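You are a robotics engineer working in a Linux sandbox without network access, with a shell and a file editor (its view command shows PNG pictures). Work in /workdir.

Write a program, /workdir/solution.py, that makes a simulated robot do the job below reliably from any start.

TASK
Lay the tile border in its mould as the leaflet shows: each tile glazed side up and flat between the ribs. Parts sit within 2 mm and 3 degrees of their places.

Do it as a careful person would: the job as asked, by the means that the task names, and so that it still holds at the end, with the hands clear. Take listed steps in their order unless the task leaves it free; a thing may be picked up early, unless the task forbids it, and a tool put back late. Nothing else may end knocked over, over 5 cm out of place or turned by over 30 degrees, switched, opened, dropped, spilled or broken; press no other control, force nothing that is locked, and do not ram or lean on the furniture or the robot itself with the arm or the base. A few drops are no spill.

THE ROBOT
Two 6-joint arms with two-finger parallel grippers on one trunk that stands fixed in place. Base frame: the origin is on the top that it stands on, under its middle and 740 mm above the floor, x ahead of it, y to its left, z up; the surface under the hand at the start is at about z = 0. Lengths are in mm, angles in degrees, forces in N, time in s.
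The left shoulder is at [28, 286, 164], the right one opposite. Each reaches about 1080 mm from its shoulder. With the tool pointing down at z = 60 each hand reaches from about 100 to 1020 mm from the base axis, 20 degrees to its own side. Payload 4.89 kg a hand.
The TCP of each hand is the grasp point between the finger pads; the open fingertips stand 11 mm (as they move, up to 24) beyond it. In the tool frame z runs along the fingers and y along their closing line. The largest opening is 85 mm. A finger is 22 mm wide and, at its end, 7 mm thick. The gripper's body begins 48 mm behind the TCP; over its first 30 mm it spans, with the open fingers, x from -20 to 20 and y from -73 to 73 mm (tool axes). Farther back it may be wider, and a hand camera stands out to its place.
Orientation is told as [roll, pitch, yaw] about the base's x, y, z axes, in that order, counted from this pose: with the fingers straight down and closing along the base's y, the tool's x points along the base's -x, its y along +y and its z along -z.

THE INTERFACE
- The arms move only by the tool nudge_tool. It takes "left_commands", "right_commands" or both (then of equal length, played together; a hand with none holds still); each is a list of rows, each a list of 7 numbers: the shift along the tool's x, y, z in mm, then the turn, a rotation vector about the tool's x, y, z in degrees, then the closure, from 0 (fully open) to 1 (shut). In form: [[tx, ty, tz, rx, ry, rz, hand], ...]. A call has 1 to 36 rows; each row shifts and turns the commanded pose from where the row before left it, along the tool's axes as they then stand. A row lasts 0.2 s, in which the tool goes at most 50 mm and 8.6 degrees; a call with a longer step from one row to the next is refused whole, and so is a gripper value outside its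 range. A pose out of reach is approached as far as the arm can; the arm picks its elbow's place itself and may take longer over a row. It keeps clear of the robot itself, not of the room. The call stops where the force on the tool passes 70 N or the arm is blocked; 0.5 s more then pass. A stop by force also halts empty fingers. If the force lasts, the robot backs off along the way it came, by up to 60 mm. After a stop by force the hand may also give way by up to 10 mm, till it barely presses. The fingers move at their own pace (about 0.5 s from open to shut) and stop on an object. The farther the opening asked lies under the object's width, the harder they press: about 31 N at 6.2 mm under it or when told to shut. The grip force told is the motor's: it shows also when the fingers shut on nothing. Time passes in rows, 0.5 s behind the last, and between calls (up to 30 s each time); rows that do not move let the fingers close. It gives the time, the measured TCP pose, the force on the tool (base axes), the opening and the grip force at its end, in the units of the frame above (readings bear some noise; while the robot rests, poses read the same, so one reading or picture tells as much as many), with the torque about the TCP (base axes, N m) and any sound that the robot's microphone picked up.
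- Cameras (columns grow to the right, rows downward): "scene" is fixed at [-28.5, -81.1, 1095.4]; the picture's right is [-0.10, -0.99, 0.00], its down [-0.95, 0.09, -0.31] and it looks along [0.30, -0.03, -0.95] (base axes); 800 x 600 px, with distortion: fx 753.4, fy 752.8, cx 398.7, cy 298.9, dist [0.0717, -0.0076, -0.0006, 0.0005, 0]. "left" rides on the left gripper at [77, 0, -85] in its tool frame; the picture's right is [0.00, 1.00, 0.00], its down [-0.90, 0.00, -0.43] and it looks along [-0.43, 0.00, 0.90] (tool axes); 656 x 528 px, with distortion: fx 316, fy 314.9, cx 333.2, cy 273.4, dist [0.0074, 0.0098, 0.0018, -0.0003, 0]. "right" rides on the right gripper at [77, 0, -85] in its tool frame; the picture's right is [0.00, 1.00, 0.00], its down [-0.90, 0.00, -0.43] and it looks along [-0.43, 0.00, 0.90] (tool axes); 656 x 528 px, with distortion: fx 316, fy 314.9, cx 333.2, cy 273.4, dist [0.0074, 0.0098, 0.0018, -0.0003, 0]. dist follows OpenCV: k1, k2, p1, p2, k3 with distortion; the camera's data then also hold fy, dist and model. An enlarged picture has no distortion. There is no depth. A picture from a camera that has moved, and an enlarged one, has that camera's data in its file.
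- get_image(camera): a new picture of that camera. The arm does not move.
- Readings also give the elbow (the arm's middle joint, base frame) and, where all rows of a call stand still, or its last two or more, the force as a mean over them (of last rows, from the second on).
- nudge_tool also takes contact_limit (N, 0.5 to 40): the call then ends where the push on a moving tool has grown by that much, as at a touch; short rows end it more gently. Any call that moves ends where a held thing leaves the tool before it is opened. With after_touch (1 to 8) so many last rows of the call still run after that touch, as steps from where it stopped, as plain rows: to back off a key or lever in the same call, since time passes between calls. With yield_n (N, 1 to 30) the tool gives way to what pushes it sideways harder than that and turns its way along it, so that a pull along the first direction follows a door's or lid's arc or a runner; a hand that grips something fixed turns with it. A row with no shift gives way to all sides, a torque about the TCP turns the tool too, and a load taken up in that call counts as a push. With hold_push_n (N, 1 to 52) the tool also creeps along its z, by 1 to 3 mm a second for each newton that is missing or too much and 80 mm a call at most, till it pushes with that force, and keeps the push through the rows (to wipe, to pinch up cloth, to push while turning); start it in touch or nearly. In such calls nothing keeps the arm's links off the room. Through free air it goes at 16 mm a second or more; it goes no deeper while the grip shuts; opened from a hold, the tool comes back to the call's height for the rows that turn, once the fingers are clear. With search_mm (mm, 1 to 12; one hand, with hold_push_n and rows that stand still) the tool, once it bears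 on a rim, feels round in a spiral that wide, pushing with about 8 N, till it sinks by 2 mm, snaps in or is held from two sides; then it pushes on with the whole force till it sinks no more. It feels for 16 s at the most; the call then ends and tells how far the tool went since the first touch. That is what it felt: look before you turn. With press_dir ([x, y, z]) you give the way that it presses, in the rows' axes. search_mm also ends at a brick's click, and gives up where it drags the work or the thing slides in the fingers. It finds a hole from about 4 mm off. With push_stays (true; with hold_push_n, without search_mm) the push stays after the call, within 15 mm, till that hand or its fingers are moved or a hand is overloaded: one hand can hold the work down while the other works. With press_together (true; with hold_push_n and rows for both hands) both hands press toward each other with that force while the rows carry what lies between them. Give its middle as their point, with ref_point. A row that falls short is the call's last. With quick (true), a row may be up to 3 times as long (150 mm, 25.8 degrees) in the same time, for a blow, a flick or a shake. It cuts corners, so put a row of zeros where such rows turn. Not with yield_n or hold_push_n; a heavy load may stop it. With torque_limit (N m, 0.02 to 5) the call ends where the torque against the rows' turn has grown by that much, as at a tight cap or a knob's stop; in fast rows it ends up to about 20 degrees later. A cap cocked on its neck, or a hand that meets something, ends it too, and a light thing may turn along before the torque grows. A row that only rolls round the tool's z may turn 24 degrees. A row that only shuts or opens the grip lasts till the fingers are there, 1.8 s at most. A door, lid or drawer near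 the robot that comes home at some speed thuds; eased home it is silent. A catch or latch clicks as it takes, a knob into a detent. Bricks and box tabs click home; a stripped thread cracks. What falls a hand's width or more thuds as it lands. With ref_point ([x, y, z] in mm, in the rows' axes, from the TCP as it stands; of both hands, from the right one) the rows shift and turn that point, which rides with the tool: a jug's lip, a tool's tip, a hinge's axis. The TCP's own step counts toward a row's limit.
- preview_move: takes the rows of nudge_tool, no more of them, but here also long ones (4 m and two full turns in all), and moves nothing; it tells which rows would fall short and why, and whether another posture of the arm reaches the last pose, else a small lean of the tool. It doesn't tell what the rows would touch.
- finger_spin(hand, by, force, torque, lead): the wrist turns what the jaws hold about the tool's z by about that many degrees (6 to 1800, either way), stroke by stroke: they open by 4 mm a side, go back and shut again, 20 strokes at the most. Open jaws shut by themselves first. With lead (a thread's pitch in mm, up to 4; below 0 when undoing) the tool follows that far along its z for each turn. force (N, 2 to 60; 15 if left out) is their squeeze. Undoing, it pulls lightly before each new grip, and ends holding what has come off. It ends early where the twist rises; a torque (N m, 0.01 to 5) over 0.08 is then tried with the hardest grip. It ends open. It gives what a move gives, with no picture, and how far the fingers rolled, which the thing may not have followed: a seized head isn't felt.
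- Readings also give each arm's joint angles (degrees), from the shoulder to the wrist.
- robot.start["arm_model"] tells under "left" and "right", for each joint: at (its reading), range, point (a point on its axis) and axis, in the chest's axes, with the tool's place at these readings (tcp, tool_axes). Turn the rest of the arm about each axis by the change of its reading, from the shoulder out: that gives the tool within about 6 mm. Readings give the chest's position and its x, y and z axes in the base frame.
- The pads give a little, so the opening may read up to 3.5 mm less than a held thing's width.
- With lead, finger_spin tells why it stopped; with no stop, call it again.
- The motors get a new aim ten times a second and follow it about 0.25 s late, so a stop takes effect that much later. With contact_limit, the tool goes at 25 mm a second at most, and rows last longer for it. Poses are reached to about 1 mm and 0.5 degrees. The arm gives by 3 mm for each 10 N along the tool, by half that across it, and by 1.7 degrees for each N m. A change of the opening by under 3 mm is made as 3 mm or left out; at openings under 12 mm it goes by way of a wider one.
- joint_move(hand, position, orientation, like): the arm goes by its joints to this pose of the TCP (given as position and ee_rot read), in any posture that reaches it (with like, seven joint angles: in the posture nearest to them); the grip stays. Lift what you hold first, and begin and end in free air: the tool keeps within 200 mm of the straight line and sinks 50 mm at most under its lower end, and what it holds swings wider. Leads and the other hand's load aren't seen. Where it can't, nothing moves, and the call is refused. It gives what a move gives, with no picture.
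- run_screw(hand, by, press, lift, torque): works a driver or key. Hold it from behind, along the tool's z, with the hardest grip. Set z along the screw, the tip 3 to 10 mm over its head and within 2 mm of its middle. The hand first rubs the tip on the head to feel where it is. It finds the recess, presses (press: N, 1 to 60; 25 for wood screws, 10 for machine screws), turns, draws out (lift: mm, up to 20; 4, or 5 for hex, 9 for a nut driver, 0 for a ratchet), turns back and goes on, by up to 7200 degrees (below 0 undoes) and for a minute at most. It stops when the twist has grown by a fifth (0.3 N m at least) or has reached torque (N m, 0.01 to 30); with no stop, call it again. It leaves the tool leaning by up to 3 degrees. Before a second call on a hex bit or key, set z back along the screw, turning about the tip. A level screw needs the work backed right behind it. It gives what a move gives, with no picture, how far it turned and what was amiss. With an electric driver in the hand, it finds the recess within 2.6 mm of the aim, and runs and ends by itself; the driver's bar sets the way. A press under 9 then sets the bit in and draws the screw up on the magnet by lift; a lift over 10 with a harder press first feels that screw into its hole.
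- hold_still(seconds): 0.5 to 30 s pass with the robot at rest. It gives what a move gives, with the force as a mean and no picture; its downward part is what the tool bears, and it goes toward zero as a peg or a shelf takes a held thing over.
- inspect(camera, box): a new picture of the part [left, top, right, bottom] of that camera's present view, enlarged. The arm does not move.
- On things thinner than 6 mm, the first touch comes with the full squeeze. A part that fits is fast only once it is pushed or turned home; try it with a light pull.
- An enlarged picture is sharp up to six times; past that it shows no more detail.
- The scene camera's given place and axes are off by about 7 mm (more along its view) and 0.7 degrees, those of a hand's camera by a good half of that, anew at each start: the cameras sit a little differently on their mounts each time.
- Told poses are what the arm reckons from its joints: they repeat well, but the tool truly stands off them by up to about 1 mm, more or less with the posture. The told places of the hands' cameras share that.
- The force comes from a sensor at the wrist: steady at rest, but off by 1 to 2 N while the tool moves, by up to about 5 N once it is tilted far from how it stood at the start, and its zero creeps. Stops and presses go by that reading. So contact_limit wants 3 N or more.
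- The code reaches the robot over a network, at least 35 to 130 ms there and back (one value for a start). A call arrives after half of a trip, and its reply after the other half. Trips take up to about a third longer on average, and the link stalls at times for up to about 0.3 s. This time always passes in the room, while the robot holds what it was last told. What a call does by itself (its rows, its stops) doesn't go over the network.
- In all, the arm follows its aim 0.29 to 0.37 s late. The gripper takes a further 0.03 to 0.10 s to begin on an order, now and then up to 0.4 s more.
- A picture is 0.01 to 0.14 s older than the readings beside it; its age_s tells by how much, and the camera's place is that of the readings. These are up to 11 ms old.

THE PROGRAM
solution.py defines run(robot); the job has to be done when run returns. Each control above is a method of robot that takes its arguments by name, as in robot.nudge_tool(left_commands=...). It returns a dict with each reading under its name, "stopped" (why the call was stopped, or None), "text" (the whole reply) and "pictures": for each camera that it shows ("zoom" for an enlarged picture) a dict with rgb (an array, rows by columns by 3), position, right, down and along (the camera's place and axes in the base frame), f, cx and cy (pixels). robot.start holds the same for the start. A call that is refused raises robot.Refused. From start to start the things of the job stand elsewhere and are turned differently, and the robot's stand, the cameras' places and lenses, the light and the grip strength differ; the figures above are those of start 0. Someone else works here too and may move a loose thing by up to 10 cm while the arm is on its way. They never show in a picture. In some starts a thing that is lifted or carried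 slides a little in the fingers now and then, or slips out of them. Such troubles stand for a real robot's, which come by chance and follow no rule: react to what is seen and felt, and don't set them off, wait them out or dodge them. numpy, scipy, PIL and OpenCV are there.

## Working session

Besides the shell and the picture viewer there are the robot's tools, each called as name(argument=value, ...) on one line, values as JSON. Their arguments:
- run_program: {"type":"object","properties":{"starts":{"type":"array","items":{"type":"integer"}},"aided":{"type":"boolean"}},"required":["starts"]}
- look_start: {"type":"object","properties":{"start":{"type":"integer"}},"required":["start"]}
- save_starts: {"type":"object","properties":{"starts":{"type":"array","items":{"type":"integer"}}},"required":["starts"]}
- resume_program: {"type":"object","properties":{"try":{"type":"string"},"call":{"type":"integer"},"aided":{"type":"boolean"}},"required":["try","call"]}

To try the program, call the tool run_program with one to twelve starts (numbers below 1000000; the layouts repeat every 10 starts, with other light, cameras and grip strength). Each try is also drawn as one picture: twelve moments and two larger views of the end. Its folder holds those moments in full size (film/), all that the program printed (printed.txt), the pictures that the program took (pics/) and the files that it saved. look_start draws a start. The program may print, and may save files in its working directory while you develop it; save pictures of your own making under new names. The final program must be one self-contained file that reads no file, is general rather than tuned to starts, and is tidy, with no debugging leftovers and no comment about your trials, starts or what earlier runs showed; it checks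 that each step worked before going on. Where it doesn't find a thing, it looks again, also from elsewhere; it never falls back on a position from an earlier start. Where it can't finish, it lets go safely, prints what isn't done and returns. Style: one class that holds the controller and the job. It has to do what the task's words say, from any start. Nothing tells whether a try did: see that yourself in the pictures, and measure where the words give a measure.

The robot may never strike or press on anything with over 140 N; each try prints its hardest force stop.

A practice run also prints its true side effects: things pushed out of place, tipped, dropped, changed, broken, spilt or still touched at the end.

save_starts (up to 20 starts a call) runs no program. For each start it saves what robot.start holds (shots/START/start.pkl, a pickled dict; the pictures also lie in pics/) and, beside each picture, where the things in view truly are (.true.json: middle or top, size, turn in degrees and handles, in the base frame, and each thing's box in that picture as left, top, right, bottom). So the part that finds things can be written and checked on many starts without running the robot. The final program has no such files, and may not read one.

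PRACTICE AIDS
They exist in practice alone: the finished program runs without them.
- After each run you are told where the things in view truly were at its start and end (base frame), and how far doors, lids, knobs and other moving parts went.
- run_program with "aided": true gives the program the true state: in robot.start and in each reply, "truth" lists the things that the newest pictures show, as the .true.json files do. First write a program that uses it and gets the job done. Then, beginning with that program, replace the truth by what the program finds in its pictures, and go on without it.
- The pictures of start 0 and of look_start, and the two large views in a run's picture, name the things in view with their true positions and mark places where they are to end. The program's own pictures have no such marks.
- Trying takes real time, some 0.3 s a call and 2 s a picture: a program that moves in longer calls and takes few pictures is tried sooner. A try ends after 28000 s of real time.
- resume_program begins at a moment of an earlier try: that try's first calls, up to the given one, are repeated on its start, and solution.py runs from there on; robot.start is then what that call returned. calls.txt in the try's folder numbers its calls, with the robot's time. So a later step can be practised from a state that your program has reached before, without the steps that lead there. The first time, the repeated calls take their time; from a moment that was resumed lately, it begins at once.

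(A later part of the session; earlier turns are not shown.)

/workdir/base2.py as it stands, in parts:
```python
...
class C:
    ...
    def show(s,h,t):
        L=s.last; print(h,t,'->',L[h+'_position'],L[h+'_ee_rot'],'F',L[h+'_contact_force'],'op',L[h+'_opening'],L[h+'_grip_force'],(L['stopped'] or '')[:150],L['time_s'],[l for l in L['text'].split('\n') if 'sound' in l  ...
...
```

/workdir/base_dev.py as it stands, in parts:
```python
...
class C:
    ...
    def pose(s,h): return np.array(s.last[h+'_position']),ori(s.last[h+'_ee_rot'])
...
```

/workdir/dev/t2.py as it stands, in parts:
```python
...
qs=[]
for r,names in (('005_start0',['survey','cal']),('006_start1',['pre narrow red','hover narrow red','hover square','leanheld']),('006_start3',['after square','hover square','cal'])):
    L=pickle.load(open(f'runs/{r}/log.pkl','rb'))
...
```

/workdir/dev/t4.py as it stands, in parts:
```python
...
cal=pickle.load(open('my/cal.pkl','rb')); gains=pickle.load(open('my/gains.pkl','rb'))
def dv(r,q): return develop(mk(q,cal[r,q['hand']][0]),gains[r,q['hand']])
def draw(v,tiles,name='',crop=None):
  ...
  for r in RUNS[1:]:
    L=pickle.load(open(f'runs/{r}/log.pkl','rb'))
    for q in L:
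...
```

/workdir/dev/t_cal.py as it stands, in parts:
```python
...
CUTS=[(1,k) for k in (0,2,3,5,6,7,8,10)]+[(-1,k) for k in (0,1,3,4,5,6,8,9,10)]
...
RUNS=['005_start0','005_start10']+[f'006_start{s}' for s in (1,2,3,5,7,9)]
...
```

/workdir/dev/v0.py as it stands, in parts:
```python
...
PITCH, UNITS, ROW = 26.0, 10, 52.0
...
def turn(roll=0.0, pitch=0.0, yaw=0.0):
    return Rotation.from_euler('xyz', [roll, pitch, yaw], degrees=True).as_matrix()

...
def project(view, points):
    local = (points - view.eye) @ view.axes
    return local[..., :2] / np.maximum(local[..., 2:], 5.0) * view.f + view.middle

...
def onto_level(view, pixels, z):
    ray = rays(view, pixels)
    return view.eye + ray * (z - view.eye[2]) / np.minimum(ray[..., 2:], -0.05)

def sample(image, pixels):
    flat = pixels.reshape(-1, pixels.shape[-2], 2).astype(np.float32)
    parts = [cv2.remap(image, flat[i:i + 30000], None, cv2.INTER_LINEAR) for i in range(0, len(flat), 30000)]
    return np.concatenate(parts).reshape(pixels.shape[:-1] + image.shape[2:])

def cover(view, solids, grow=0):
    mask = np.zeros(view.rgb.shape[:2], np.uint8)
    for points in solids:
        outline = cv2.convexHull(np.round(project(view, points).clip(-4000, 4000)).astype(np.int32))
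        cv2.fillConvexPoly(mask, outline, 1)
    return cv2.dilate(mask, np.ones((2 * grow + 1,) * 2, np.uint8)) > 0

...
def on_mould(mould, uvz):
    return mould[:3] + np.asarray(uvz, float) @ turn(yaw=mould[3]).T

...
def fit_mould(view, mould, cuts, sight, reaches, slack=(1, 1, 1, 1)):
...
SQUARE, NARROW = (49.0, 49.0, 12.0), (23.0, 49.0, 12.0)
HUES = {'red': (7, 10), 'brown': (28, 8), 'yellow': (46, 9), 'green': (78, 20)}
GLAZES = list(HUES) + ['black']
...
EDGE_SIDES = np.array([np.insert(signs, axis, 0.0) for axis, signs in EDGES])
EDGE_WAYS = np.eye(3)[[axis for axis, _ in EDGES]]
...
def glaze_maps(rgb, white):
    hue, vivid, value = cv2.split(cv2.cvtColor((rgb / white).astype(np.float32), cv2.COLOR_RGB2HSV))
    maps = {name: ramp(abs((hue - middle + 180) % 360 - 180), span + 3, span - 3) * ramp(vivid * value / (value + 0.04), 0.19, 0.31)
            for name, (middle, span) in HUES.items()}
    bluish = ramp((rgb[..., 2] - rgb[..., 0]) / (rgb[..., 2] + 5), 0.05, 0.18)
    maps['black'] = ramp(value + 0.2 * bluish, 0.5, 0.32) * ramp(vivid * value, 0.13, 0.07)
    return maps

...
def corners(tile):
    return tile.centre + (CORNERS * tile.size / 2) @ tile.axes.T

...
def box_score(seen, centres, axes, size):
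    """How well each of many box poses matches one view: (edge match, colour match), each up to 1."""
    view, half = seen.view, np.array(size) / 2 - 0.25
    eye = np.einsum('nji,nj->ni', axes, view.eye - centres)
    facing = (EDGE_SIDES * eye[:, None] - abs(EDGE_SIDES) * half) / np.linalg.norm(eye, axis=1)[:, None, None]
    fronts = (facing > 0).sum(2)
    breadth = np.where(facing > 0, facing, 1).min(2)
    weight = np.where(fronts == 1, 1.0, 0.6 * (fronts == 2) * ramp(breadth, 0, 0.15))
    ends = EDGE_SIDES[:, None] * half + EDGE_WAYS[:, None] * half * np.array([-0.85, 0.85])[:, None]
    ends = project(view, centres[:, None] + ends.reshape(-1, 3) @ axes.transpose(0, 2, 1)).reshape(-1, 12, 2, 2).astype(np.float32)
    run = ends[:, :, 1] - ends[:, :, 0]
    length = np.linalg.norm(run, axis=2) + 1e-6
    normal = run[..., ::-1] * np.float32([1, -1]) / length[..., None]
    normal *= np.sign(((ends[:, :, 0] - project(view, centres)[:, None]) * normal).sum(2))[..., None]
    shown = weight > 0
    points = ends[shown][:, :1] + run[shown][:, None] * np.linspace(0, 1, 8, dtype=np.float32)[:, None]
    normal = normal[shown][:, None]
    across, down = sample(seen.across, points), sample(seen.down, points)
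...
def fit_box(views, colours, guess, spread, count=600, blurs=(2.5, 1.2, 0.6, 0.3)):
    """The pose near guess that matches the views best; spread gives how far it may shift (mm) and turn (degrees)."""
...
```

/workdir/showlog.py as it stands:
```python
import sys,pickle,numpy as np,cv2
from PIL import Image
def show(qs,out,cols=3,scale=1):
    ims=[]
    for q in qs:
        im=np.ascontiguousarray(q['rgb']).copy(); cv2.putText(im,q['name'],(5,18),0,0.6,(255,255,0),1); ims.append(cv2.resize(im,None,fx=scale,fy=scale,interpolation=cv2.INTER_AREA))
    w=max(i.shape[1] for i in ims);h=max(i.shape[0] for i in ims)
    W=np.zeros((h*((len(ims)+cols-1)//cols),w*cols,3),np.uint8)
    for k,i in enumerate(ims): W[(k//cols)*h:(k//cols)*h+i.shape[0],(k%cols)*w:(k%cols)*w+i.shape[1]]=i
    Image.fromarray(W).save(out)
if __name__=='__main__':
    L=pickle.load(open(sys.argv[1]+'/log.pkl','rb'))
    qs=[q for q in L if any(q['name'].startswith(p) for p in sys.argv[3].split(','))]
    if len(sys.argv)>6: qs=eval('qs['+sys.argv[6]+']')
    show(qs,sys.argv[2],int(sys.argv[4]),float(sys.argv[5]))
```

View /workdir/my/a.png

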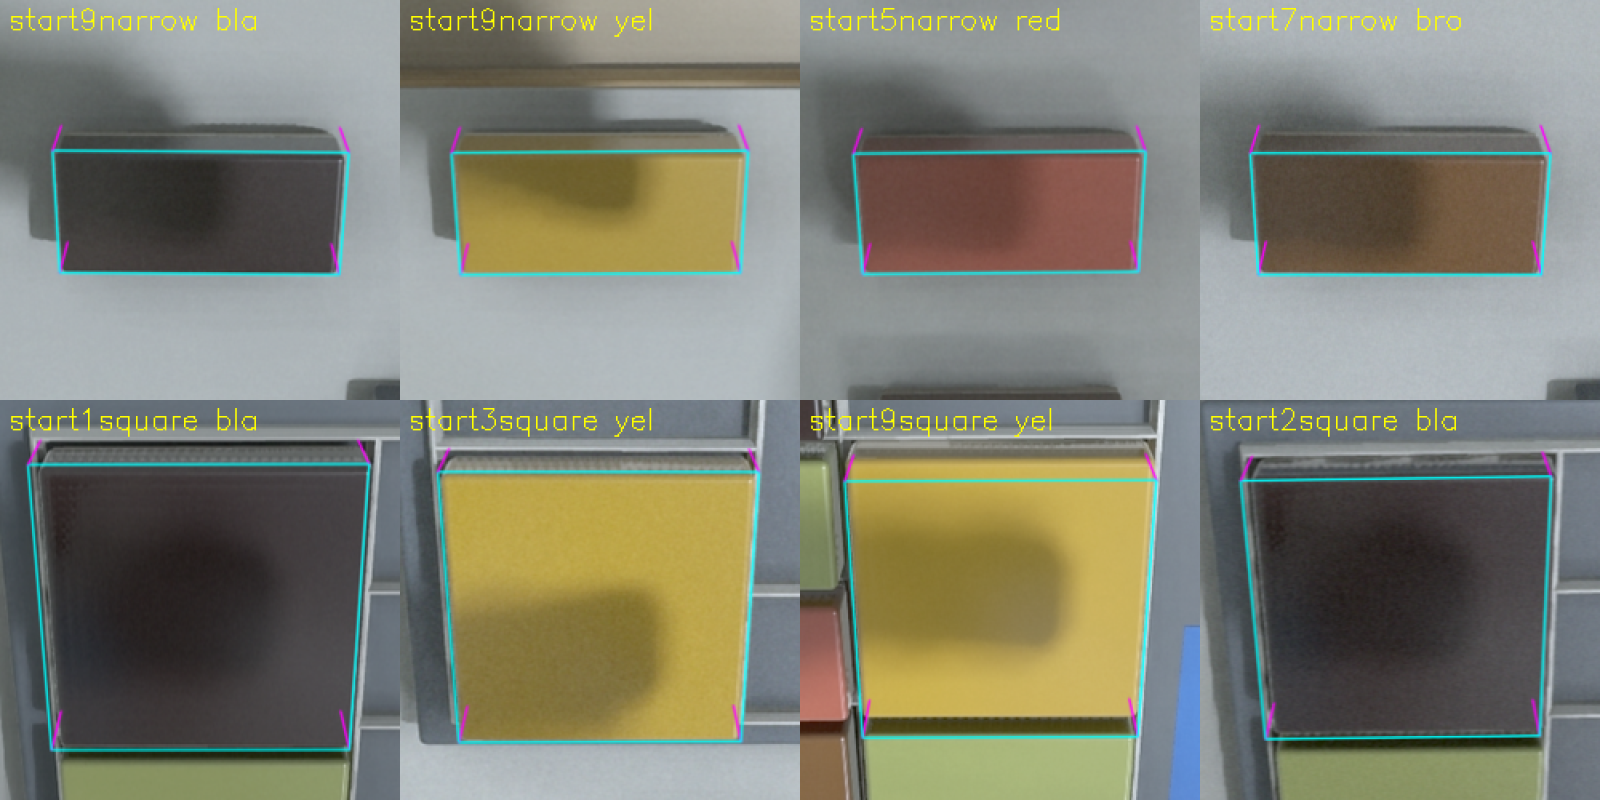

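```bash
cd /workdir && cat > dev/t5.py <<'E'
import sys; sys.path.insert(0,'dev'); sys.path.insert(0,'.')
from t4 import *
out=[]
for r,pre,name,k in (('006_start1','pre','narrow red tile',1),('006_start9','hover','narrow yellow tile',0),('006_start3','hover','narrow green tile',0)):
    L=pickle.load(open(f'runs/{r}/log.pkl','rb'))
    q=[q for q in L if q['name']==pre+' '+name][k]
    v=dv(r,q); gl=name.split()[1]
    t=sorted([t for t in q['truth'] if t['name']==name],key=lambda t:np.linalg.norm(np.subtract(t['centre'],q['tcp'])))[0]
    g=Record(centre=np.array(t['centre']),axes=turn(yaw=t['yaw']),size=np.array(t['size']),glaze=gl)
    f=fit_box([v],[v.glaze[gl]],g,(8,8,0 if pre=='pre' else 3,0,0,10),300)
    # metric picture of the top plane, 12 px/mm
    ax=f.axes*np.sign(f.axes[:,0]@(f.centre-v.eye))
    Y,X=np.meshgrid(np.arange(-300,180)/12,np.arange(-100,360)/12,indexing='ij')
    P=f.centre+[0,0,6]+Y[...,None]*ax[:,0]+X[...,None]*ax[:,1]
    im=(255*(sample(v.rgb,project(v,P))/255).clip(0,1)**0.7).astype(np.uint8)
    for c in corners(f):
        p=onto_level(v,project(v,c),f.centre[2]+6)-f.centre
        cv2.drawMarker(im,(int(p@ax[:,1]*12+100),int(p@ax[:,0]*12+300)),(0,255,255),cv2.MARKER_CROSS,24,1)
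    out.append(dict(rgb=im,name=pre))
showlog.show(out,'my/a.png',3,1)
E
python3 dev/t5.py
```

```text
(no output)
```

View /workdir/my/a.png

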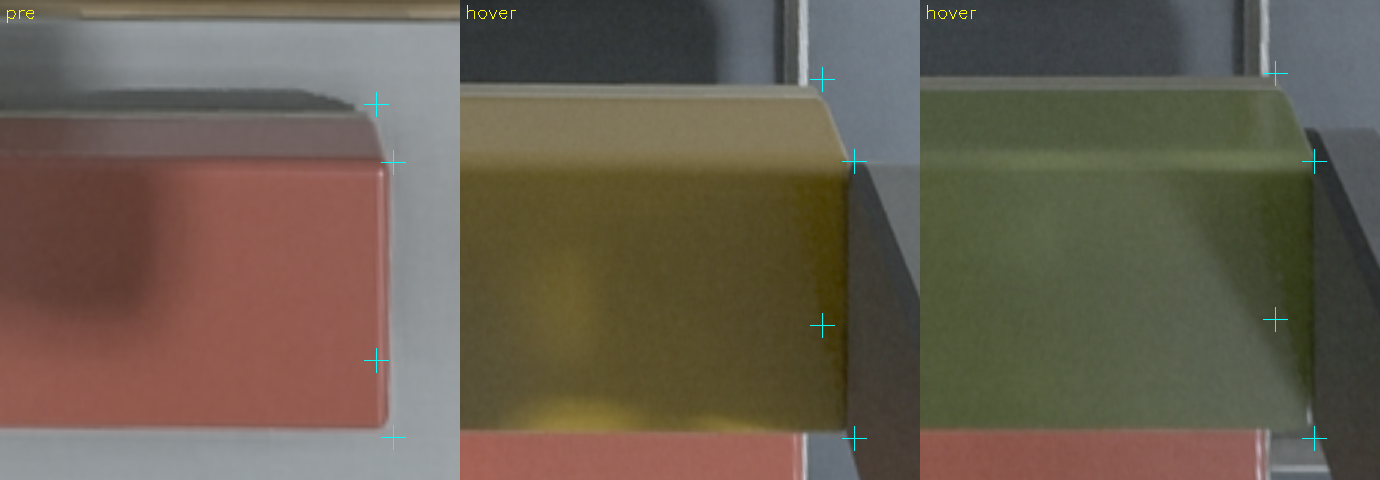

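```bash
cd /workdir && python3 - <<'E'
s=open('dev/v0.py').read()
s=s.replace("np.array(size) / 2 - 0.25","np.array(size) / 2")
s=s.replace("""    ends = EDGE_SIDES[:, None] * half + EDGE_WAYS[:, None] * half * np.array([-0.85, 0.85])[:, None]
    ends = project(view, centres[:, None] + ends.reshape(-1, 3) @ axes""","""    bulge = (abs(facing).sum(2, keepdims=True) - abs(facing)) * abs(EDGE_SIDES)
    middles = EDGE_SIDES * (half - ROUNDING + ROUNDING * bulge / np.linalg.norm(bulge, axis=2, keepdims=True))
    ends = middles[:, :, None] + EDGE_WAYS[:, None] * half * np.array([[-0.85], [0.85]])
    ends = project(view, centres[:, None] + ends.reshape(-1, 24, 3) @ axes""")
s=s.replace("HUES =","ROUNDING = 1.5\nHUES =").replace("'red': (7, 10), 'brown': (28, 8), 'yellow': (46, 9), 'green': (78, 20)","'red': (7, 11), 'brown': (27.5, 8.5), 'yellow': (45.5, 9), 'green': (77, 18)")
open('dev/v0.py','w').write(s)
E
python3 dev/t4.py pre | tail -5; python3 dev/t4.py after | tail -5
cat > dev/t6.py <<'E'
import sys; sys.path.insert(0,'dev'); sys.path.insert(0,'.')
from t4 import *
out=[]
for r in RUNS[1:]:
    L=pickle.load(open(f'runs/{r}/log.pkl','rb')); print(r)
    for i,q in enumerate(L):
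        if not q['name'].startswith('hover '): continue
        name=q['name'].split(' ',1)[1]; gl=name.split()[1]; size=np.array(SQUARE if 'square' in name else NARROW)
        v=dv(r,q); mount,m=cal[r,q['hand']]
        loc=(v.pose[:3]-m[:3])@turn(yaw=m[3]); ez=-19.2 if loc[1]>0 else -22.2
        g=Record(centre=v.pose[:3]+[0,0,ez],axes=turn(*v.pose[3:])@turn(yaw=0),size=size,glaze=gl)
        T=[t for t in q['truth'] if t['name']==name and t['centre'][2]>35]
        f=fit_box([v],[v.glaze[gl]],g,(4,4,5,0,0,0),300)
        e=(f.centre-g.centre)@g.axes
        tr=(T[0]['centre']-g.centre)@g.axes if T else None
        print('  ',q['hand'][0],name[:12].ljust(12),e,tr,round(f.edge,2),round(f.colour,2))
E
python3 dev/t6.py | sed -n '17,32p;64,110p'
```

```text
105
[-0.32  0.04  0.    0.05  0.59  0.98  0.58  0.86]
[0.62 0.58 0.   0.56 0.05 0.05 2.89 3.59]
[-1.97 -1.43  0.   -0.91  0.41  0.74 -6.02 -6.09]
[1.32 1.31 0.   1.73 0.68 1.   6.41 6.46]
99
[-0.08 -0.01  0.   -0.18  0.65  0.96  0.58  0.31]
[1.01 0.72 0.   0.45 0.06 0.07 0.75 0.58]
[-2.02 -2.52  0.   -1.61  0.43  0.68 -2.46 -0.99]
[2.84 1.47 0.   1.68 0.77 1.   2.69 2.45]
   r narrow red t [ 3.39 -0.71 -5.  ] [ 0.1  0.  -0.1] 0.54 0.97
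   r narrow green [ 3.4   0.14 -4.98] [ 0.71 -0.17 -0.9 ] 0.54 0.93
   l square black [ 0.39 -1.29 -0.7 ] [0.6  0.12 0.1 ] 0.57 0.58
   r narrow green [ 0.15 -1.02 -0.81] [ 0.72 -0.57 -0.5 ] 0.55 1.0
   l square brown [-1.22 -1.45 -2.03] [-1.28 -0.44 -0.71] 0.66 0.91
   r narrow red t [ 3.8 -0.6 -5. ] [ 0.5   0.12 -0.2 ] 0.53 0.96
   r narrow black [ 3.65  0.36 -5.01] [ 0.22 -0.49  0.2 ] 0.59 0.52
   l narrow green [-0.57 -1.62 -0.65] [0.3  0.01 0.  ] 0.56 0.95
   l square yello [ 0.51 -1.   -2.2 ] [ 0.71 -0.17 -0.6 ] 0.7 0.84
   r narrow red t [ 2.71 -0.6  -4.58] [ 0.31 -0.09 -0.6 ] 0.58 0.99
   r narrow yello [ 0.54 -1.09 -2.41] [ 0.  -0.2 -0.3] 0.61 0.98
006_start2
   l square yello [ 0.47  0.4  -1.18] [-0.49  0.81  0.1 ] 0.71 0.81
   r narrow red t [ 3.96 -0.21 -3.9 ] [-0.2  0.   0.4] 0.57 0.97
   l square green [ 0.53 -0.06 -0.76] [ 0.2  0.3 -0.4] 0.65 0.91
   r narrow brown [ 4.    0.09 -4.75] [0.01 0.3  0.3 ] 0.56 0.88
   r narrow brown [ 3.96  0.81 -5.  ] [ 0.4   0.02 -0.2 ] 0.56 0.93
   r narrow red t [ 4.   -0.09 -4.99] [ 0.88  0.54 -1.3 ] 0.54 0.96
   r narrow green [ 2.57  0.56 -3.76] [-0.43  0.48 -0.  ] 0.54 0.97
   l square black [ 0.28 -0.55 -2.02] [ 0.39  0.22 -0.5 ] 0.57 0.55
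   r narrow green [ 0.73  1.14 -1.73] [ 0.31 -0.18 -0.1 ] 0.53 0.98
   l square brown [-0.56 -0.54 -1.91] [-0.12  0.29 -0.1 ] 0.62 0.8
   r narrow red t [ 3.63  0.46 -4.9 ] [-0.41  0.18 -0.2 ] 0.53 0.94
   r narrow black [ 3.41  4.18 -5.02] [-0.75  0.75 -0.61] 0.53 0.57
   l narrow green [-0.72 -1.69  0.61] [-0.12  0.29  0.6 ] 0.49 0.94
   l square yello [ 0.63 -0.5  -1.85] [ 0.92 -0.46  0.3 ] 0.68 0.84
   r narrow red t [ 3.99  0.34 -4.9 ] [ 0.6   0.03 -0.7 ] 0.57 0.98
   r narrow yello [ 0.48 -0.24 -1.7 ] [0.29 0.21 0.  ] 0.56 0.96
006_start7
   l square yello [ 0.33 -0.09 -1.42] [ 0.11 -0.09  0.2 ] 0.73 0.82
   r narrow red t [ 3.63  0.43 -4.87] [ 0.82 -0.36 -0.4 ] 0.58 0.98
   l square green [ 0.54  0.05 -1.81] [ 0.42 -0.38 -0.5 ] 0.67 0.97
   r narrow brown [ 1.69  0.82 -5.  ] [-0.78 -0.34 -0.9 ] 0.56 0.91
   r narrow red t [ 3.04  0.51 -5.01] [ 0.92 -0.47 -2.3 ] 0.53 0.98
   r narrow green [ 3.96  0.45 -4.55] [-0.03  0.6  -0.2 ] 0.56 0.93
   l square black [ 0.55  0.28 -4.04] [ 0.1  -0.19 -1.8 ] 0.59 0.52
   r narrow green [-0.37  1.02 -2.64] [-0.6  -0.03 -0.9 ] 0.6 0.98
   l square brown [-0.25 -0.3  -1.03] [-0.22  0.29 -0.6 ] 0.64 0.89
   r narrow red t [ 3.96  0.53 -4.97] [ 0.5  -0.08  0.2 ] 0.55 0.99
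   r narrow black [-0.9   2.63 -0.38] [0.19 0.11 0.6 ] 0.55 0.61
   l narrow green [ 0.1  -1.19 -1.05] [ 0.11 -0.19 -0.1 ] 0.51 0.99
   r narrow red t [ 2.25  0.71 -4.12] [-0.58 -0.43 -0.  ] 0.57 0.99
   r narrow yello [ 1.49  0.95 -3.31] [ 1.24 -0.53 -1.39] 0.6 0.98
006_start9
   l square yello [-0.55  0.   -1.08] [-0.01 -0.4   0.2 ] 0.72 0.86
   r narrow red t [ 2.26  0.65 -4.  ] [0.5  0.08 0.3 ] 0.58 0.92
   l square green [-0.36 -0.17 -1.61] [ 0.28 -0.61 -0.8 ] 0.66 0.93
   r narrow brown [ 2.37 -0.35 -4.56] [0.42 0.49 0.1 ] 0.55 0.74
   r narrow red t [ 2.53  0.53 -3.67] [1.01 0.27 0.2 ] 0.52 0.9
   r narrow green [ 1.64  0.97 -4.54] [-0.2   0.11 -0.2 ] 0.54 0.88
   l square black [ 0.14  0.23 -2.18] [ 0.08 -0.4  -0.5 ] 0.6 0.48
   l narrow green [-1.32 -0.03 -0.46] [-0.21 -0.49  0.6 ] 0.51 0.9
   l square brown [ 0.4  -0.05 -1.78] [ 0.99 -0.34 -0.2 ] 0.64 0.84
   r narrow red t [ 0.81  1.19 -2.31] [-0.19  0.21 -0.4 ] 0.52 0.96
   r narrow black [ 1.88  3.93 -4.98] [-0.19  0.21 -0.4 ] 0.52 0.58
   r narrow green [ 2.23  0.79 -3.83] [ 0.7  -0.12  0.  ] 0.51 0.86
   l square yello [ 0.19  0.25 -1.6 ] [ 0.38 -0.51  0.  ] 0.7 0.82
   r narrow red t [ 2.25  0.56 -4.54] [0.01 0.2  0.4 ] 0.59 0.97
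   r narrow yello [-1.   -0.12 -1.72] [-0.5   0.12 -0.6 ] 0.59 0.95
```

```bash
cd /workdir && cat > dev/t6.py <<'E'
import sys; sys.path.insert(0,'dev'); sys.path.insert(0,'.')
from t4 import *
out=[];A=[]
for r in RUNS[1:]:
    L=pickle.load(open(f'runs/{r}/log.pkl','rb')); E={'left':[],'right':[]}
    for i,q in enumerate(L):
        if not q['name'].startswith('hover '): continue
        name=q['name'].split(' ',1)[1]; gl=name.split()[1]; size=np.array(SQUARE if 'square' in name else NARROW)
        v=dv(r,q); mount,m=cal[r,q['hand']]; v.sight=v.frame
        loc=(v.pose[:3]-m[:3])@turn(yaw=m[3]); ez=-19.2 if loc[1]>0 else -22.2
        g=Record(centre=v.pose[:3]+[0,0,ez],axes=turn(*v.pose[3:])@turn(yaw=0),size=size,glaze=gl)
        T=[t for t in q['truth'] if t['name']==name and t['centre'][2]>35]
        if not T: continue
        f=fit_box([v],[v.glaze[gl]],g,(1.5,4,5,0,0,0),300)
        e=(f.centre-g.centre)@g.axes
        tr=(T[0]['centre']-g.centre)@g.axes
        E[q['hand']].append(np.r_[e,e-tr]); A.append(e-tr)
        if abs(e-tr).max()>2 or tr[2]<-1.3: print('     ',q['hand'][0],name[:12].ljust(12),e,tr,round(f.edge,2),round(f.colour,2))
    for h in E: print(r,h,np.median(E[h],0),np.std(E[h],0))
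print(np.mean(A,0),np.std(A,0))
E
python3 dev/t6.py
```

```text
      l square yello [ 0.96  0.07 -3.77] [ 0.19  0.4  -2.1 ] 0.72 0.89
      r narrow red t [ 0.04  0.16 -3.71] [-0.4  -0.31 -2.2 ] 0.62 0.98
      r narrow brown [-0.6   0.07 -3.78] [-0.5 -0.3 -1.6] 0.59 0.87
      r narrow red t [ 0.4  -0.13 -4.12] [-1.5  -0.33 -0.99] 0.57 0.98
      r narrow green [ 0.81 -0.1  -5.  ] [-1.1  -0.61 -2.7 ] 0.58 0.94
      r narrow green [-0.08  0.   -3.7 ] [-0.41  0.79 -1.7 ] 0.64 0.99
      l square brown [ 0.41 -0.17 -3.04] [-0.6  -0.41 -1.9 ] 0.63 0.89
      l square yello [ 0.59 -0.21 -3.31] [ 0.11 -0.19 -1.8 ] 0.71 0.86
      r narrow yello [ 1.42  0.18 -3.55] [ 1.21 -0.07 -1.7 ] 0.65 0.94
005_start10 left [ 0.5  -0.19 -3.17  0.75 -0.18 -1.47] [0.56 0.17 0.6  0.19 0.25 0.19]
005_start10 right [ 0.22  0.04 -3.74  0.39  0.31 -2.09] [0.65 0.12 0.49 0.81 0.44 0.5 ]
      r narrow red t [ 2.42 -0.48 -4.24] [-0.11  0.19 -0.5 ] 0.66 0.97
      r narrow brown [ 3.92 -0.23 -3.41] [ 1.01 -0.36  0.6 ] 0.64 0.87
      r narrow red t [ 2.29 -0.2  -3.49] [ 0.1  0.  -0.1] 0.61 0.97
      r narrow green [ 1.35 -0.32 -2.51] [ 0.72 -0.57 -0.5 ] 0.63 1.0
      r narrow red t [ 3.09 -0.27 -3.94] [ 0.5   0.12 -0.2 ] 0.61 0.96
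      r narrow red t [ 2.01 -0.3  -3.64] [ 0.31 -0.09 -0.6 ] 0.64 0.99
006_start1 left [ 0.44 -1.13 -1.96  0.07 -0.96 -1.64] [0.83 0.1  0.33 0.13 0.36 0.16]
006_start1 right [ 2.01 -0.32 -3.41  1.71 -0.32 -3.04] [1.37 0.29 1.21 1.29 0.3  1.18]
      r narrow red t [ 2.51  0.19 -1.9 ] [-0.2  0.   0.4] 0.61 0.98
      r narrow brown [ 2.94  0.64 -3.09] [0.01 0.3  0.3 ] 0.61 0.87
      r narrow red t [ 0.6   0.06 -4.54] [-0.69 -0.38 -2.8 ] 0.6 0.96
      r narrow green [ 3.49  0.3  -2.62] [ 0.81  0.58 -0.1 ] 0.6 0.93
      r narrow red t [ 4.    0.36 -1.43] [ 1.7  -0.12  0.2 ] 0.54 0.98
      r narrow black [ 4.03  0.76 -4.11] [ 0.5  -0.11 -1.  ] 0.6 0.47
      l narrow green [ 3.16 -0.08 -3.09] [ 1.    0.08 -0.8 ] 0.57 0.89
      r narrow red t [ 2.66  0.49 -2.73] [-0.6  -0.09 -0.3 ] 0.63 0.95
006_start2 left [ 0.75 -0.06 -1.42  0.81 -0.36 -1.14] [0.97 0.46 0.92 0.82 0.46 0.72]
006_start2 right [ 2.66  0.3  -2.62  2.68  0.34 -2.3 ] [1.16 0.22 1.05 0.82 0.38 0.8 ]
      r narrow red t [ 1.97 -0.3  -3.62] [-0.41  0.19 -0.7 ] 0.59 0.95
      r narrow green [-0.1  -0.33 -1.85] [-1.01  0.27  0.2 ] 0.65 0.98
      l square brown [ 0.32 -0.13 -1.29] [-0.42  0.59  0.9 ] 0.64 0.84
      r narrow red t [ 0.43 -0.26 -2.62] [-0.09 -0.3  -0.4 ] 0.59 0.99
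      r narrow red t [ 3.02 -0.16 -3.35] [ 1.01 -0.26  0.1 ] 0.64 1.0
006_start3 left [ 0.15 -0.25 -1.93  0.44 -0.5  -1.56] [0.51 0.09 0.25 0.38 0.27 0.3 ]
006_start3 right [ 0.45 -0.19 -2.46  0.66 -0.09 -1.86] [1.26 0.24 1.42 1.16 0.36 1.27]
      r narrow red t [ 0.87  0.32 -2.41] [-0.44  0.68  0.  ] 0.64 0.98
      r narrow brown [ 3.92  0.72 -4.92] [ 0.4   0.02 -0.2 ] 0.61 0.93
      r narrow red t [ 3.34  0.29 -4.24] [ 0.88  0.54 -1.3 ] 0.6 0.96
      r narrow green [ 0.91  0.18 -2.54] [-0.43  0.48 -0.  ] 0.6 0.97
      l square brown [-0.33 -0.46 -2.33] [-0.12  0.29 -0.1 ] 0.61 0.8
      l square yello [ 0.62 -0.55 -1.86] [ 0.92 -0.46  0.3 ] 0.68 0.84
      r narrow red t [ 3.25 -0.05 -3.8 ] [ 0.6   0.03 -0.7 ] 0.64 0.99
      r narrow yello [ 1.1   0.26 -2.69] [0.29 0.21 0.  ] 0.66 0.94
006_start5 left [ 0.26 -0.59 -2.09 -0.23 -0.75 -1.52] [0.38 0.16 0.5  0.33 0.37 0.39]
006_start5 right [ 0.91  0.29 -2.54  1.31 -0.08 -2.54] [1.32 0.21 1.09 0.95 0.35 0.98]
      r narrow red t [ 2.76  0.54 -3.81] [ 0.82 -0.36 -0.4 ] 0.64 0.98
      r narrow brown [ 1.31  0.67 -4.55] [-0.78 -0.34 -0.9 ] 0.62 0.92
      r narrow red t [ 3.07  0.68 -5.01] [ 0.92 -0.47 -2.3 ] 0.61 0.98
      r narrow green [ 2.65  0.98 -2.94] [-0.03  0.6  -0.2 ] 0.59 0.93
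      l square black [-0.45  0.39 -2.41] [ 0.1  -0.19 -1.8 ] 0.54 0.52
      r narrow red t [ 2.62  0.55 -3.24] [ 0.5  -0.08  0.2 ] 0.6 0.99
      r narrow black [-0.08  0.77 -1.42] [0.19 0.11 0.6 ] 0.6 0.56
      r narrow red t [ 1.55  0.62 -3.27] [-0.58 -0.43 -0.  ] 0.61 0.99
      r narrow yello [ 1.33  0.57 -3.11] [ 1.24 -0.53 -1.39] 0.66 0.99
006_start7 left [ 0.38 -0.2  -1.83  0.26 -0.1  -1.56] [0.42 0.28 0.34 0.37 0.41 0.44]
006_start7 right [ 1.55  0.67 -3.24  2.09  1.   -2.74] [1.14 0.16 0.98 1.02 0.24 0.68]
      r narrow red t [ 1.24  0.56 -2.65] [0.5  0.08 0.3 ] 0.63 0.93
      r narrow brown [ 1.46  0.44 -3.35] [0.42 0.49 0.1 ] 0.6 0.71
      r narrow red t [ 1.88  0.35 -2.84] [1.01 0.27 0.2 ] 0.58 0.91
      r narrow green [-0.62  0.41 -2.31] [-0.2   0.11 -0.2 ] 0.6 0.89
      r narrow red t [ 0.98  0.53 -2.62] [-0.19  0.21 -0.4 ] 0.6 0.95
      r narrow red t [ 0.84  0.39 -2.54] [0.01 0.2  0.4 ] 0.63 0.98
006_start9 left [-0.19 -0.01 -1.48 -0.48  0.43 -1.46] [0.43 0.06 0.36 0.2  0.08 0.28]
006_start9 right [ 0.84  0.41 -2.55  0.73  0.19 -2.22] [0.99 0.08 0.48 0.77 0.18 0.65]
[ 0.83 -0.06 -2.01] [1.12 0.59 0.92]
```

```bash
cd /workdir && cat > dev/t7.py <<'E'
import sys; sys.path.insert(0,'dev'); sys.path.insert(0,'.')
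from t4 import *
for r in RUNS[1:]:
    L=pickle.load(open(f'runs/{r}/log.pkl','rb')); E={}
    for i,q in enumerate(L):
        k=q['name'].split()[0]
        if k not in('hover','after','end'): continue
        v=dv(r,q); mount,m=cal[r,q['hand']]
        T=[Record(centre=np.array(t['centre']),axes=turn(yaw=t['yaw']),size=np.array(t['size'])) for t in q['truth'] if 'tile' in t['name']]
        T+=[Record(centre=on_mould(m,[(u-4.5)*26,s*26,6]),axes=turn(yaw=m[3]),size=np.array(NARROW)) for s in (1,-1) for u in range(10) if any(abs(p['tcp'][0]-m[0]-26*s)<10 and abs(p['tcp'][1]-m[1]+(u-4.5)*26)<20 for p in L[:i+1] if p['name'].startswith('after'))]
        s=v.sight&~cover(v,[corners(t) for t in T],4)
        f,share,found=fit_mould(v,m,CUTS,s,(3,1.5,1))
        if found.good.sum()>25: E.setdefault((q['hand'],k),[]).append(np.r_[(f-m)[:3]@turn(yaw=q['rot'][2]),f[3]-m[3],share,found.good.sum()])
    for k in sorted(E): print(r,k,len(E[k]),np.median(E[k],0),np.std(E[k],0)[:5])
q=[q for q in L if q['name'].startswith('hover')][0]; print({k:q[k] for k in q if k not in('rgb','truth')})
q=[q for q in L if q['name'].startswith('cal')][-1]; print({k:q[k] for k in q if k not in('rgb','truth')})
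E
python3 dev/t7.py
```

```text
005_start10 ('left', 'after') 3 [ 0.09 -0.19 -1.08 -0.1   0.98 35.  ] [0.06 0.24 0.32 0.09 0.13]
005_start10 ('right', 'after') 4 [ 0.01 -0.81 -0.77 -0.17  0.94 40.5 ] [0.1  0.52 0.07 0.03 0.04]
005_start10 ('right', 'end') 1 [ 0.01  0.13 -0.12 -0.05  1.   29.  ] [0. 0. 0. 0. 0.]
006_start1 ('left', 'after') 2 [ 0.1   0.   -0.65 -0.16  0.91 34.5 ] [0.12 0.38 0.   0.04 0.03]
006_start1 ('right', 'after') 4 [-0.23 -0.28 -0.97 -0.12  0.91 38.5 ] [0.06 0.04 0.11 0.02 0.05]
006_start1 ('right', 'hover') 1 [-0.57 -0.18 -0.88 -0.38  0.93 26.  ] [0. 0. 0. 0. 0.]
006_start2 ('left', 'after') 2 [-0.29 -0.33 -0.3  -0.15  0.99 38.  ] [0.04 0.17 0.26 0.01 0.01]
006_start2 ('right', 'after') 4 [ 0.17 -0.99 -0.55 -0.13  0.96 38.5 ] [0.08 0.45 0.1  0.04 0.03]
006_start2 ('right', 'hover') 1 [ 0.21 -1.27 -0.76 -0.13  0.91 29.  ] [0. 0. 0. 0. 0.]
006_start3 ('left', 'after') 2 [ 0.28  0.04 -0.93 -0.14  0.94 39.  ] [0.03 0.26 0.03 0.01 0.02]
006_start3 ('right', 'after') 4 [-0.2  -0.4  -0.6  -0.16  0.89 37.5 ] [0.14 0.07 0.05 0.05 0.03]
006_start5 ('left', 'after') 2 [ 0.1  -0.14 -0.56 -0.15  0.98 37.5 ] [0.05 0.24 0.03 0.02 0.02]
006_start5 ('right', 'after') 4 [-0.36  0.11 -1.02 -0.12  0.94 38.5 ] [0.17 0.25 0.07 0.03 0.01]
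006_start7 ('left', 'after') 2 [ 0.43 -0.07 -0.59 -0.15  0.98 36.  ] [0.1  0.34 0.14 0.05 0.02]
006_start7 ('right', 'after') 4 [-0.15 -0.59 -0.63 -0.19  0.86 38.5 ] [0.07 0.3  0.08 0.01 0.04]
006_start9 ('left', 'after') 2 [ 0.21 -0.   -0.85 -0.05  0.83 32.5 ] [0.09 0.38 0.   0.03 0.03]
006_start9 ('right', 'after') 4 [-0.15 -0.28 -0.77 -0.13  0.89 38.5 ] [0.11 0.14 0.12 0.04 0.07]
{'position': array([280.9,   7.2, 147.8]), 'right': array([-1.  , -0.04, -0.  ]), 'down': array([-0.03,  0.9 ,  0.43]), 'along': array([-0.01,  0.43, -0.9 ]), 'f': 632.2, 'cx': 326.1, 'cy': 147.4, 'age_s': 0.046, 'hand': 'left', 'name': 'hover square yellow tile', 'tcp': [278.6, 84.0, 63.0], 'rot': [0.0, -0.2, 92.1], 'opening': 48.9}
{'position': array([250.6,  16.1, 184.7]), 'right': array([1., 0., 0.]), 'down': array([ 0.  , -0.9 ,  0.43]), 'along': array([ 0.  , -0.43, -0.9 ]), 'f': 316.0, 'cx': 333.2, 'cy': 273.4, 'fy': 314.9, 'dist': array([ 0.01,  0.01,  0.  , -0.  ,  0.  ]), 'model': 'radial', 'age_s': 0.047, 'hand': 'left', 'name': 'cal', 'tcp': [251.3, -61.2, 100.1], 'rot': [0.0, -0.1, -89.8], 'opening': 85.3}
```

```bash
cd /workdir && cat >> dev/v0.py <<'E'

# ---- leaflet
PLATE = np.array([[-138, -72], [138, -72], [138, 60], [-138, 60]], np.float32)

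def dark_quads(view):
    """Four-cornered dark pictures on light paper, as corner pixels running anticlockwise."""
    least = cv2.GaussianBlur(view.rgb.min(2), (0, 0), 0.7)
    quads = []
    for span, share in itertools.product((61, 161, 401), (0.4, 0.5, 0.62)):
        paper = cv2.morphologyEx(least, cv2.MORPH_CLOSE, np.ones((span, span), np.uint8))
        ink = cv2.morphologyEx((least < share * paper).astype(np.uint8), cv2.MORPH_OPEN, np.ones((3, 3), np.uint8))
        for outline in cv2.findContours(ink, cv2.RETR_LIST, cv2.CHAIN_APPROX_SIMPLE)[0]:
            hull = cv2.convexHull(outline, clockwise=True)
            quad = cv2.approxPolyDP(hull, 0.025 * cv2.arcLength(hull, True), True)[:, 0].astype(np.float32)
            if len(quad) == 4 and cv2.contourArea(outline) > max(400, 0.9 * cv2.contourArea(hull)):
                quads.append(quad if cv2.contourArea(quad, oriented=True) < 0 else quad[::-1])
    return quads

def read_panel(view, quad, cells):
    """The glaze of each cell in a picture of the laid mould, and how sure the least sure of them is."""
    warp = cv2.getPerspectiveTransform(PLATE, quad)
    def patch(u, v, du, dv):
        grid = np.array([[[u + a * du, v + b * dv] for a in np.linspace(-1, 1, 7) for b in np.linspace(-1, 1, 7)]])
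        return sample(view.rgb, cv2.perspectiveTransform(grid, warp))
    def blueness(v):
        red, _, blue = patch(0, v, 25, 1.5)[0].mean(0)
        return (blue - red) / (blue + 5)
    if max(blueness(v) for v in (-66, -63, -60)) < 0.3:
        return [], 0.0
    white = np.median(np.hstack([patch(u, -6, 3, 50) for u in (-146, 146)]).max(2))
    shares = []
    for cell in cells:
        maps = glaze_maps(patch(cell.u, cell.v, cell.size[0] / 2 - 6, 15), white)
        shares.append([maps[name].mean() for name in GLAZES])
    ranked = np.sort(shares, 1)
    return [GLAZES[k] for k in np.argmax(shares, 1)], (ranked[:, -1] - ranked[:, -2]).min()

def read_leaflet(view, cells):
    readings = [(*read_panel(view, np.roll(quad, k, 0), cells), quad) for quad in dark_quads(view) for k in range(4)]
    return sorted([r for r in readings if r[0]], key=lambda r: -r[1])

def cells_between(cuts):
    cells = []
    for row in (1, -1):
        marks = sorted(k for r, k in cuts if r == row)
        cells += [Record(u=((a + b) / 2 - UNITS / 2) * PITCH, v=row * ROW / 2, size=np.array([(b - a) * PITCH - 3, 49.0, 12.0]))
                  for a, b in zip(marks, marks[1:])]
    return cells
E
cat > dev/t8.py <<'E'
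import sys; sys.path.insert(0,'dev'); sys.path.insert(0,'.')
from t4 import *
cells=cells_between(CUTS); want='yellow red green brown red green black green brown red black green yellow red yellow'.split(); out=[]
for r in RUNS:
    L=pickle.load(open(f'runs/{r}/log.pkl','rb'))
    for q in L:
        if q['name'].startswith('leaf') or q['name']=='survey' and q['hand']=='right':
            v=dv(r,q); t=time.time(); R=read_leaflet(v,cells)
            print(r,q['name'],[(g==want,round(float(s),2),int(cv2.contourArea(qd))) for g,s,qd in R][:9],round(time.time()-t,2))
            if q['name']=='leaf':
                d=draw(v,[],r)
                for g,s,qd in R[:4]: cv2.polylines(d['rgb'],[qd.astype(np.int32)],True,(255,0,0))
                out.append(d)
showlog.show(out,'my/a.png',4,0.6)
E
python3 dev/t8.py
```

```text
005_start0 survey [] 0.18
005_start10 survey [] 0.18
006_start1 leaf [(True, 1.0, 6193), (True, 1.0, 6246), (True, 1.0, 6334), (True, 1.0, 6054), (True, 1.0, 6365), (True, 1.0, 6217), (True, 1.0, 6334), (True, 0.99, 6452), (True, 0.99, 6452)] 0.24
006_start1 leafz [(True, 1.0, 21451), (True, 1.0, 21257), (True, 1.0, 21313), (True, 1.0, 21200), (True, 1.0, 21200), (True, 1.0, 21342), (False, 0.09, 15245), (False, 0.07, 15212), (False, 0.05, 15338)] 0.18
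006_start1 survey [(False, 0.06, 2795), (False, 0.06, 2795), (False, 0.05, 2784), (False, 0.04, 2852), (False, 0.04, 2874), (False, 0.04, 2817), (False, 0.02, 2772), (False, 0.01, 2651), (False, 0.0, 25995)] 0.21
006_start2 leaf [(True, 0.93, 6531), (True, 0.92, 6764), (True, 0.91, 6615), (True, 0.91, 6734), (True, 0.9, 6644), (True, 0.9, 6644), (True, 0.9, 6526), (True, 0.9, 6526), (True, 0.9, 6327)] 0.24
006_start2 leafz [(True, 0.96, 22432), (True, 0.96, 22231), (True, 0.95, 22115), (True, 0.92, 22173), (True, 0.92, 22655), (True, 0.91, 22450), (False, 0.07, 13118), (False, 0.06, 12811), (False, 0.03, 12914)] 0.19
006_start2 survey [(False, 0.04, 2967), (False, 0.04, 2967), (False, 0.04, 2944), (False, 0.03, 2955), (False, 0.03, 2921), (False, 0.02, 2817), (False, 0.02, 2817), (False, 0.0, 2773), (False, 0.0, 2105)] 0.23
006_start3 leaf [(True, 1.0, 7628), (True, 0.99, 7767), (True, 0.99, 7494), (True, 0.98, 7755), (True, 0.98, 7615), (True, 0.96, 7609), (True, 0.67, 4650), (True, 0.64, 5063), (True, 0.62, 4821)] 0.22
006_start3 leafz [(True, 0.99, 26088), (True, 0.99, 26252), (True, 0.98, 26276), (True, 0.98, 25865), (True, 0.98, 26156), (False, 0.0, 15369), (False, 0.0, 14795), (False, 0.0, 15109), (False, 0.0, 15369)] 0.19
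006_start3 survey [(False, 0.0, 3107), (False, 0.0, 3005), (False, 0.0, 3005), (False, 0.0, 2886), (False, 0.0, 2959), (False, 0.0, 3105), (False, 0.0, 964), (False, 0.0, 964), (False, 0.0, 964)] 0.2
006_start5 leaf [(True, 0.98, 7142), (True, 0.98, 7142), (True, 0.98, 6957), (True, 0.98, 6957), (True, 0.98, 6957), (True, 0.98, 6994), (True, 0.98, 6994), (True, 0.97, 6902), (True, 0.97, 7115)] 0.21
006_start5 leafz [(False, 0.03, 16451), (False, 0.01, 16715), (False, 0.01, 16423), (False, 0.01, 16767), (False, 0.0, 16634), (False, 0.0, 8809), (False, 0.0, 16634)] 0.16
006_start5 survey [(True, 0.33, 3417), (True, 0.33, 3417), (True, 0.27, 3469), (True, 0.21, 3234), (True, 0.21, 3234), (True, 0.09, 3277), (True, 0.06, 3152), (True, 0.06, 3152), (True, 0.06, 3152)] 0.22
006_start7 leaf [(True, 0.95, 7601), (True, 0.95, 7369), (True, 0.95, 7753), (True, 0.95, 7780), (True, 0.95, 7942), (True, 0.94, 7519), (True, 0.94, 7588), (True, 0.93, 7722), (True, 0.93, 7802)] 0.23
006_start7 leafz [(True, 0.9, 25824), (True, 0.87, 26051), (True, 0.86, 26107), (True, 0.85, 26270), (True, 0.85, 26214), (True, 0.85, 26449), (True, 0.66, 17679), (True, 0.66, 17940), (True, 0.65, 17780)] 0.19
006_start7 survey [(False, 0.0, 2470), (False, 0.0, 618)] 0.18
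006_start9 leaf [(True, 1.0, 6915), (True, 0.99, 6954), (True, 0.99, 6954), (True, 0.99, 6935), (True, 0.99, 7087), (True, 0.99, 7087), (True, 0.99, 6859), (True, 0.99, 6704), (True, 0.97, 6876)] 0.25
006_start9 leafz [(True, 0.97, 23751), (True, 0.96, 23576), (True, 0.96, 23899), (True, 0.95, 23345), (True, 0.95, 23489), (True, 0.94, 23734), (False, 0.0, 8620), (False, 0.0, 8579)] 0.18
006_start9 survey [(True, 0.97, 4997), (True, 0.96, 5109), (True, 0.96, 5109), (True, 0.96, 4860), (True, 0.96, 4860), (True, 0.93, 4926), (True, 0.93, 5263), (True, 0.81, 4931), (True, 0.81, 4931)] 0.22
```

```bash
cd /workdir && python3 - <<'E'
import pickle
s=pickle.load(open('shots/0/start.pkl','rb'))
print([k for k in s]); print(str(s['arm_model']['left'])[:900])
E
grep -h "changed by\|left the tool" runs/006_start5/printed.txt | head -5 | cut -c1-260; grep -c . runs/006_start5/calls.txt; grep -h "^left\|^right" runs/006_start5/printed.txt | sed -n '14,24p' | cut -c1-200
```

```text
['stopped', 'text', 'time_s', 'left_position', 'left_ee_rot', 'left_contact_force', 'left_moment', 'left_opening', 'left_grip_force', 'left_joint angles', 'left_elbow', 'right_position', 'right_ee_rot', 'right_contact_force', 'right_moment', 'right_opening', 'right_grip_force', 'right_joint angles', 'right_elbow', 'chest position', 'chest axes', 'pictures', 'arm_model']
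{'at': [13.54, 4.01, 0.0, 88.41, 92.43, 89.98, 13.55], 'range': [[-170.0, 170.0], [-95.0, 112.0], [0.0, 0.0], [2.0, 164.0], [-66.0, 273.0], [-170.0, 170.0], [-175.0, 175.0]], 'point': [[60.0, 420.0, 0.0], [27.7, 285.8, 0.0], [27.7, 285.8, 0.0], [87.2, 406.2, 424.0], [468.0, 314.6, 407.5], [438.3, 191.1, 407.5], [535.5, 167.7, 307.5]], 'axis': [[0.0, 0.0, -1.0], [0.2341, 0.9722, 0.0], [0.0, 0.0, 0.0], [0.2341, 0.9722, 0.0], [-0.2341, -0.9722, 0.0], [0.9722, -0.2341, 0.0004], [-0.0003, 0.0004, 1.0]], 'slides': [False, False, False, False, False, False, False], 'tcp': [535.6, 167.6, 165.5], 'tool_axes': [[-1.0, -0.0003, -0.0003], [-0.0003, 1.0, -0.0004], [0.0003, -0.0004, -1.0]]}
left [293.4 227.2  45.3  87.    0. ] -> [294.1, 226.9, 45.3] [0.2, -0.3, 87.0] F [-0.5, 0.5, -0.3] op 48.9 31.3 stopped in row 5 (left hand): the force on the tool changed by as much as was asked; the commanded pose now lies on the row's line, as far along as 
right [291.4 188.2  44.8  87.    0. ] -> [292.4, 188.6, 44.8] [0.0, 0.0, 87.0] F [0.3, 0.5, 0.8] op 49.1 28.1 stopped in row 5 (right hand): the force on the tool changed by as much as was asked; the commanded pose now lies on the row's line, as far along as t
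left [289.3 149.3  44.5  87.    0. ] -> [289.0, 149.0, 44.5] [-0.1, -0.2, 86.8] F [0.0, -0.4, 0.8] op 49.1 25.7 stopped in row 6 (left hand): the force on the tool changed by as much as was asked; the commanded pose now lies on the row's line, as far along as 
right [287.3 110.3  44.6  87.    0. ] -> [287.1, 110.9, 44.6] [-0.1, 0.0, 87.1] F [0.1, -0.1, 0.3] op 48.9 28.5 stopped in row 6 (right hand): the force on the tool changed by as much as was asked; the commanded pose now lies on the row's line, as far along as
right [285.9  84.4  45.2  87.    0. ] -> [285.5, 84.3, 45.2] [0.0, 0.1, 87.1] F [0.0, -0.1, 1.1] op 49.1 28.1 stopped in row 5 (right hand): the force on the tool changed by as much as was asked; the commanded pose now lies on the row's line, as far along as t
268
left [362. 386.  95.  41.   0.] -> [361.2, 385.8, 95.1] [-0.1, -0.2, 40.9] F [-0.4, 0.1, 0.5] op 66.4 0.1  42.8 
left [362.  386.   34.2  41.    0. ] -> [362.2, 386.4, 34.4] [-0.1, 0.2, 40.8] F [0.7, 0.3, 0.0] op 66.4 0.0  45.1 
left [362.  386.   34.2  41.    0. ] -> [362.1, 386.4, 34.7] [-0.1, 0.2, 40.8] F [-0.3, -0.1, 3.9] op 48.9 31.7  46.8 
left [293.4 227.2  63.2  87.    0. ] -> [293.0, 227.1, 62.3] [-0.1, 0.2, 87.0] F [-0.1, 0.8, -0.5] op 48.9 31.3  49.1 
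left [293.4 227.2  45.3  87.    0. ] -> [294.1, 226.9, 45.3] [0.2, -0.3, 87.0] F [-0.5, 0.5, -0.3] op 48.9 31.3 stopped in row 5 (left hand): the force on the tool changed by as much as was asked; the
left [294.  227.   45.3  87.    0. ] -> [293.3, 226.6, 46.4] [-0.1, 0.1, 87.0] F [-0.5, 0.1, 0.7] op 57.2 0.1  52.8 
left [293.4 227.2  95.   87.    0. ] -> [293.2, 226.7, 95.1] [-0.1, 0.1, 87.0] F [-0.1, 0.0, -0.3] op 57.2 0.0  54.2 
left [400. 330. 330.   0.   0.] -> [399.7, 330.0, 330.2] [-0.1, -0.1, 0.1] F [-0.1, -0.1, -0.4] op 57.2 0.1  57.9 
right [ 343. -115.   95.   87.    0.] -> [343.3, -115.0, 94.5] [0.0, 0.1, 87.1] F [0.4, 0.3, -0.1] op 65.9 0.0  61.4 
right [ 343.  -115.    34.2   87.     0. ] -> [343.4, -115.1, 34.0] [0.0, 0.0, 87.0] F [0.6, 0.3, 0.3] op 65.9 0.1  63.7 
right [ 343.  -115.    34.2   87.     0. ] -> [343.3, -115.1, 34.4] [0.1, -0.1, 87.0] F [0.5, 0.2, 0.3] op 49.1 28.1  64.8 
```

```bash
cd /workdir && grep -h "changed by\|left the tool" runs/00*/calls.txt runs/00[2-5]*/printed.txt | awk '{print length($0), $0}' | sort -n | tail -2 | cut -c1-700; grep -h "left the tool" runs/006_start5/printed.txt | cut -c1-300; sed -n '30,34p' runs/006_start5/calls.txt | cut -c1-300; sed -n '1,200p' runs/004_start0/printed.txt | cut -c1-220 | grep -i "stopped" | head -8
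```

```text
274 right [ 222.2 -101.7   52.4   89.4    0. ] -> [219.1, -99.7, 52.4] [0.2, -0.4, 89.3] F [-0.3, 0.7, 1.3] op 49.3 24.9 stopped in row 6 (right hand): the force on the tool changed by as much as was asked; the commanded pose now lies on the row's line, as far along as t 238.7 
275 right [ 222.2 -101.7   49.5   89.4    0. ] -> [221.4, -102.8, 49.5] [-0.7, 0.4, 89.5] F [0.1, -0.9, 0.8] op 48.9 16.3 stopped in row 6 (right hand): the force on the tool changed by as much as was asked; the commanded pose now lies on the row's line, as far along as t 224.3 
left [278.8 238.1  65.8  87.   -0.3] -> [278.8, 238.1, 65.8] [-0.2, -0.3, 87.0] F [-0.1, 0.3, 0.1] op 40.0 0.1 stopped in row 6 (left hand): the held thing left the tool; the commanded pose is now the measured one 204.7 
right [ 1.949e+02 -1.920e+01  6.630e+01  8.700e+01 -1.000e-01] -> [194.9, -19.2, 66.3] [0.1, -0.1, 87.0] F [-0.2, -0.1, -0.1] op 40.0 0.1 stopped in row 5 (right hand): the held thing left the tool; the commanded pose is now the measured one 244.6 
30 49.2 s inspect
31 51.2 s nudge_tool
32 52.8 s nudge_tool
33 54.2 s nudge_tool
34 54.3 s inspect
```

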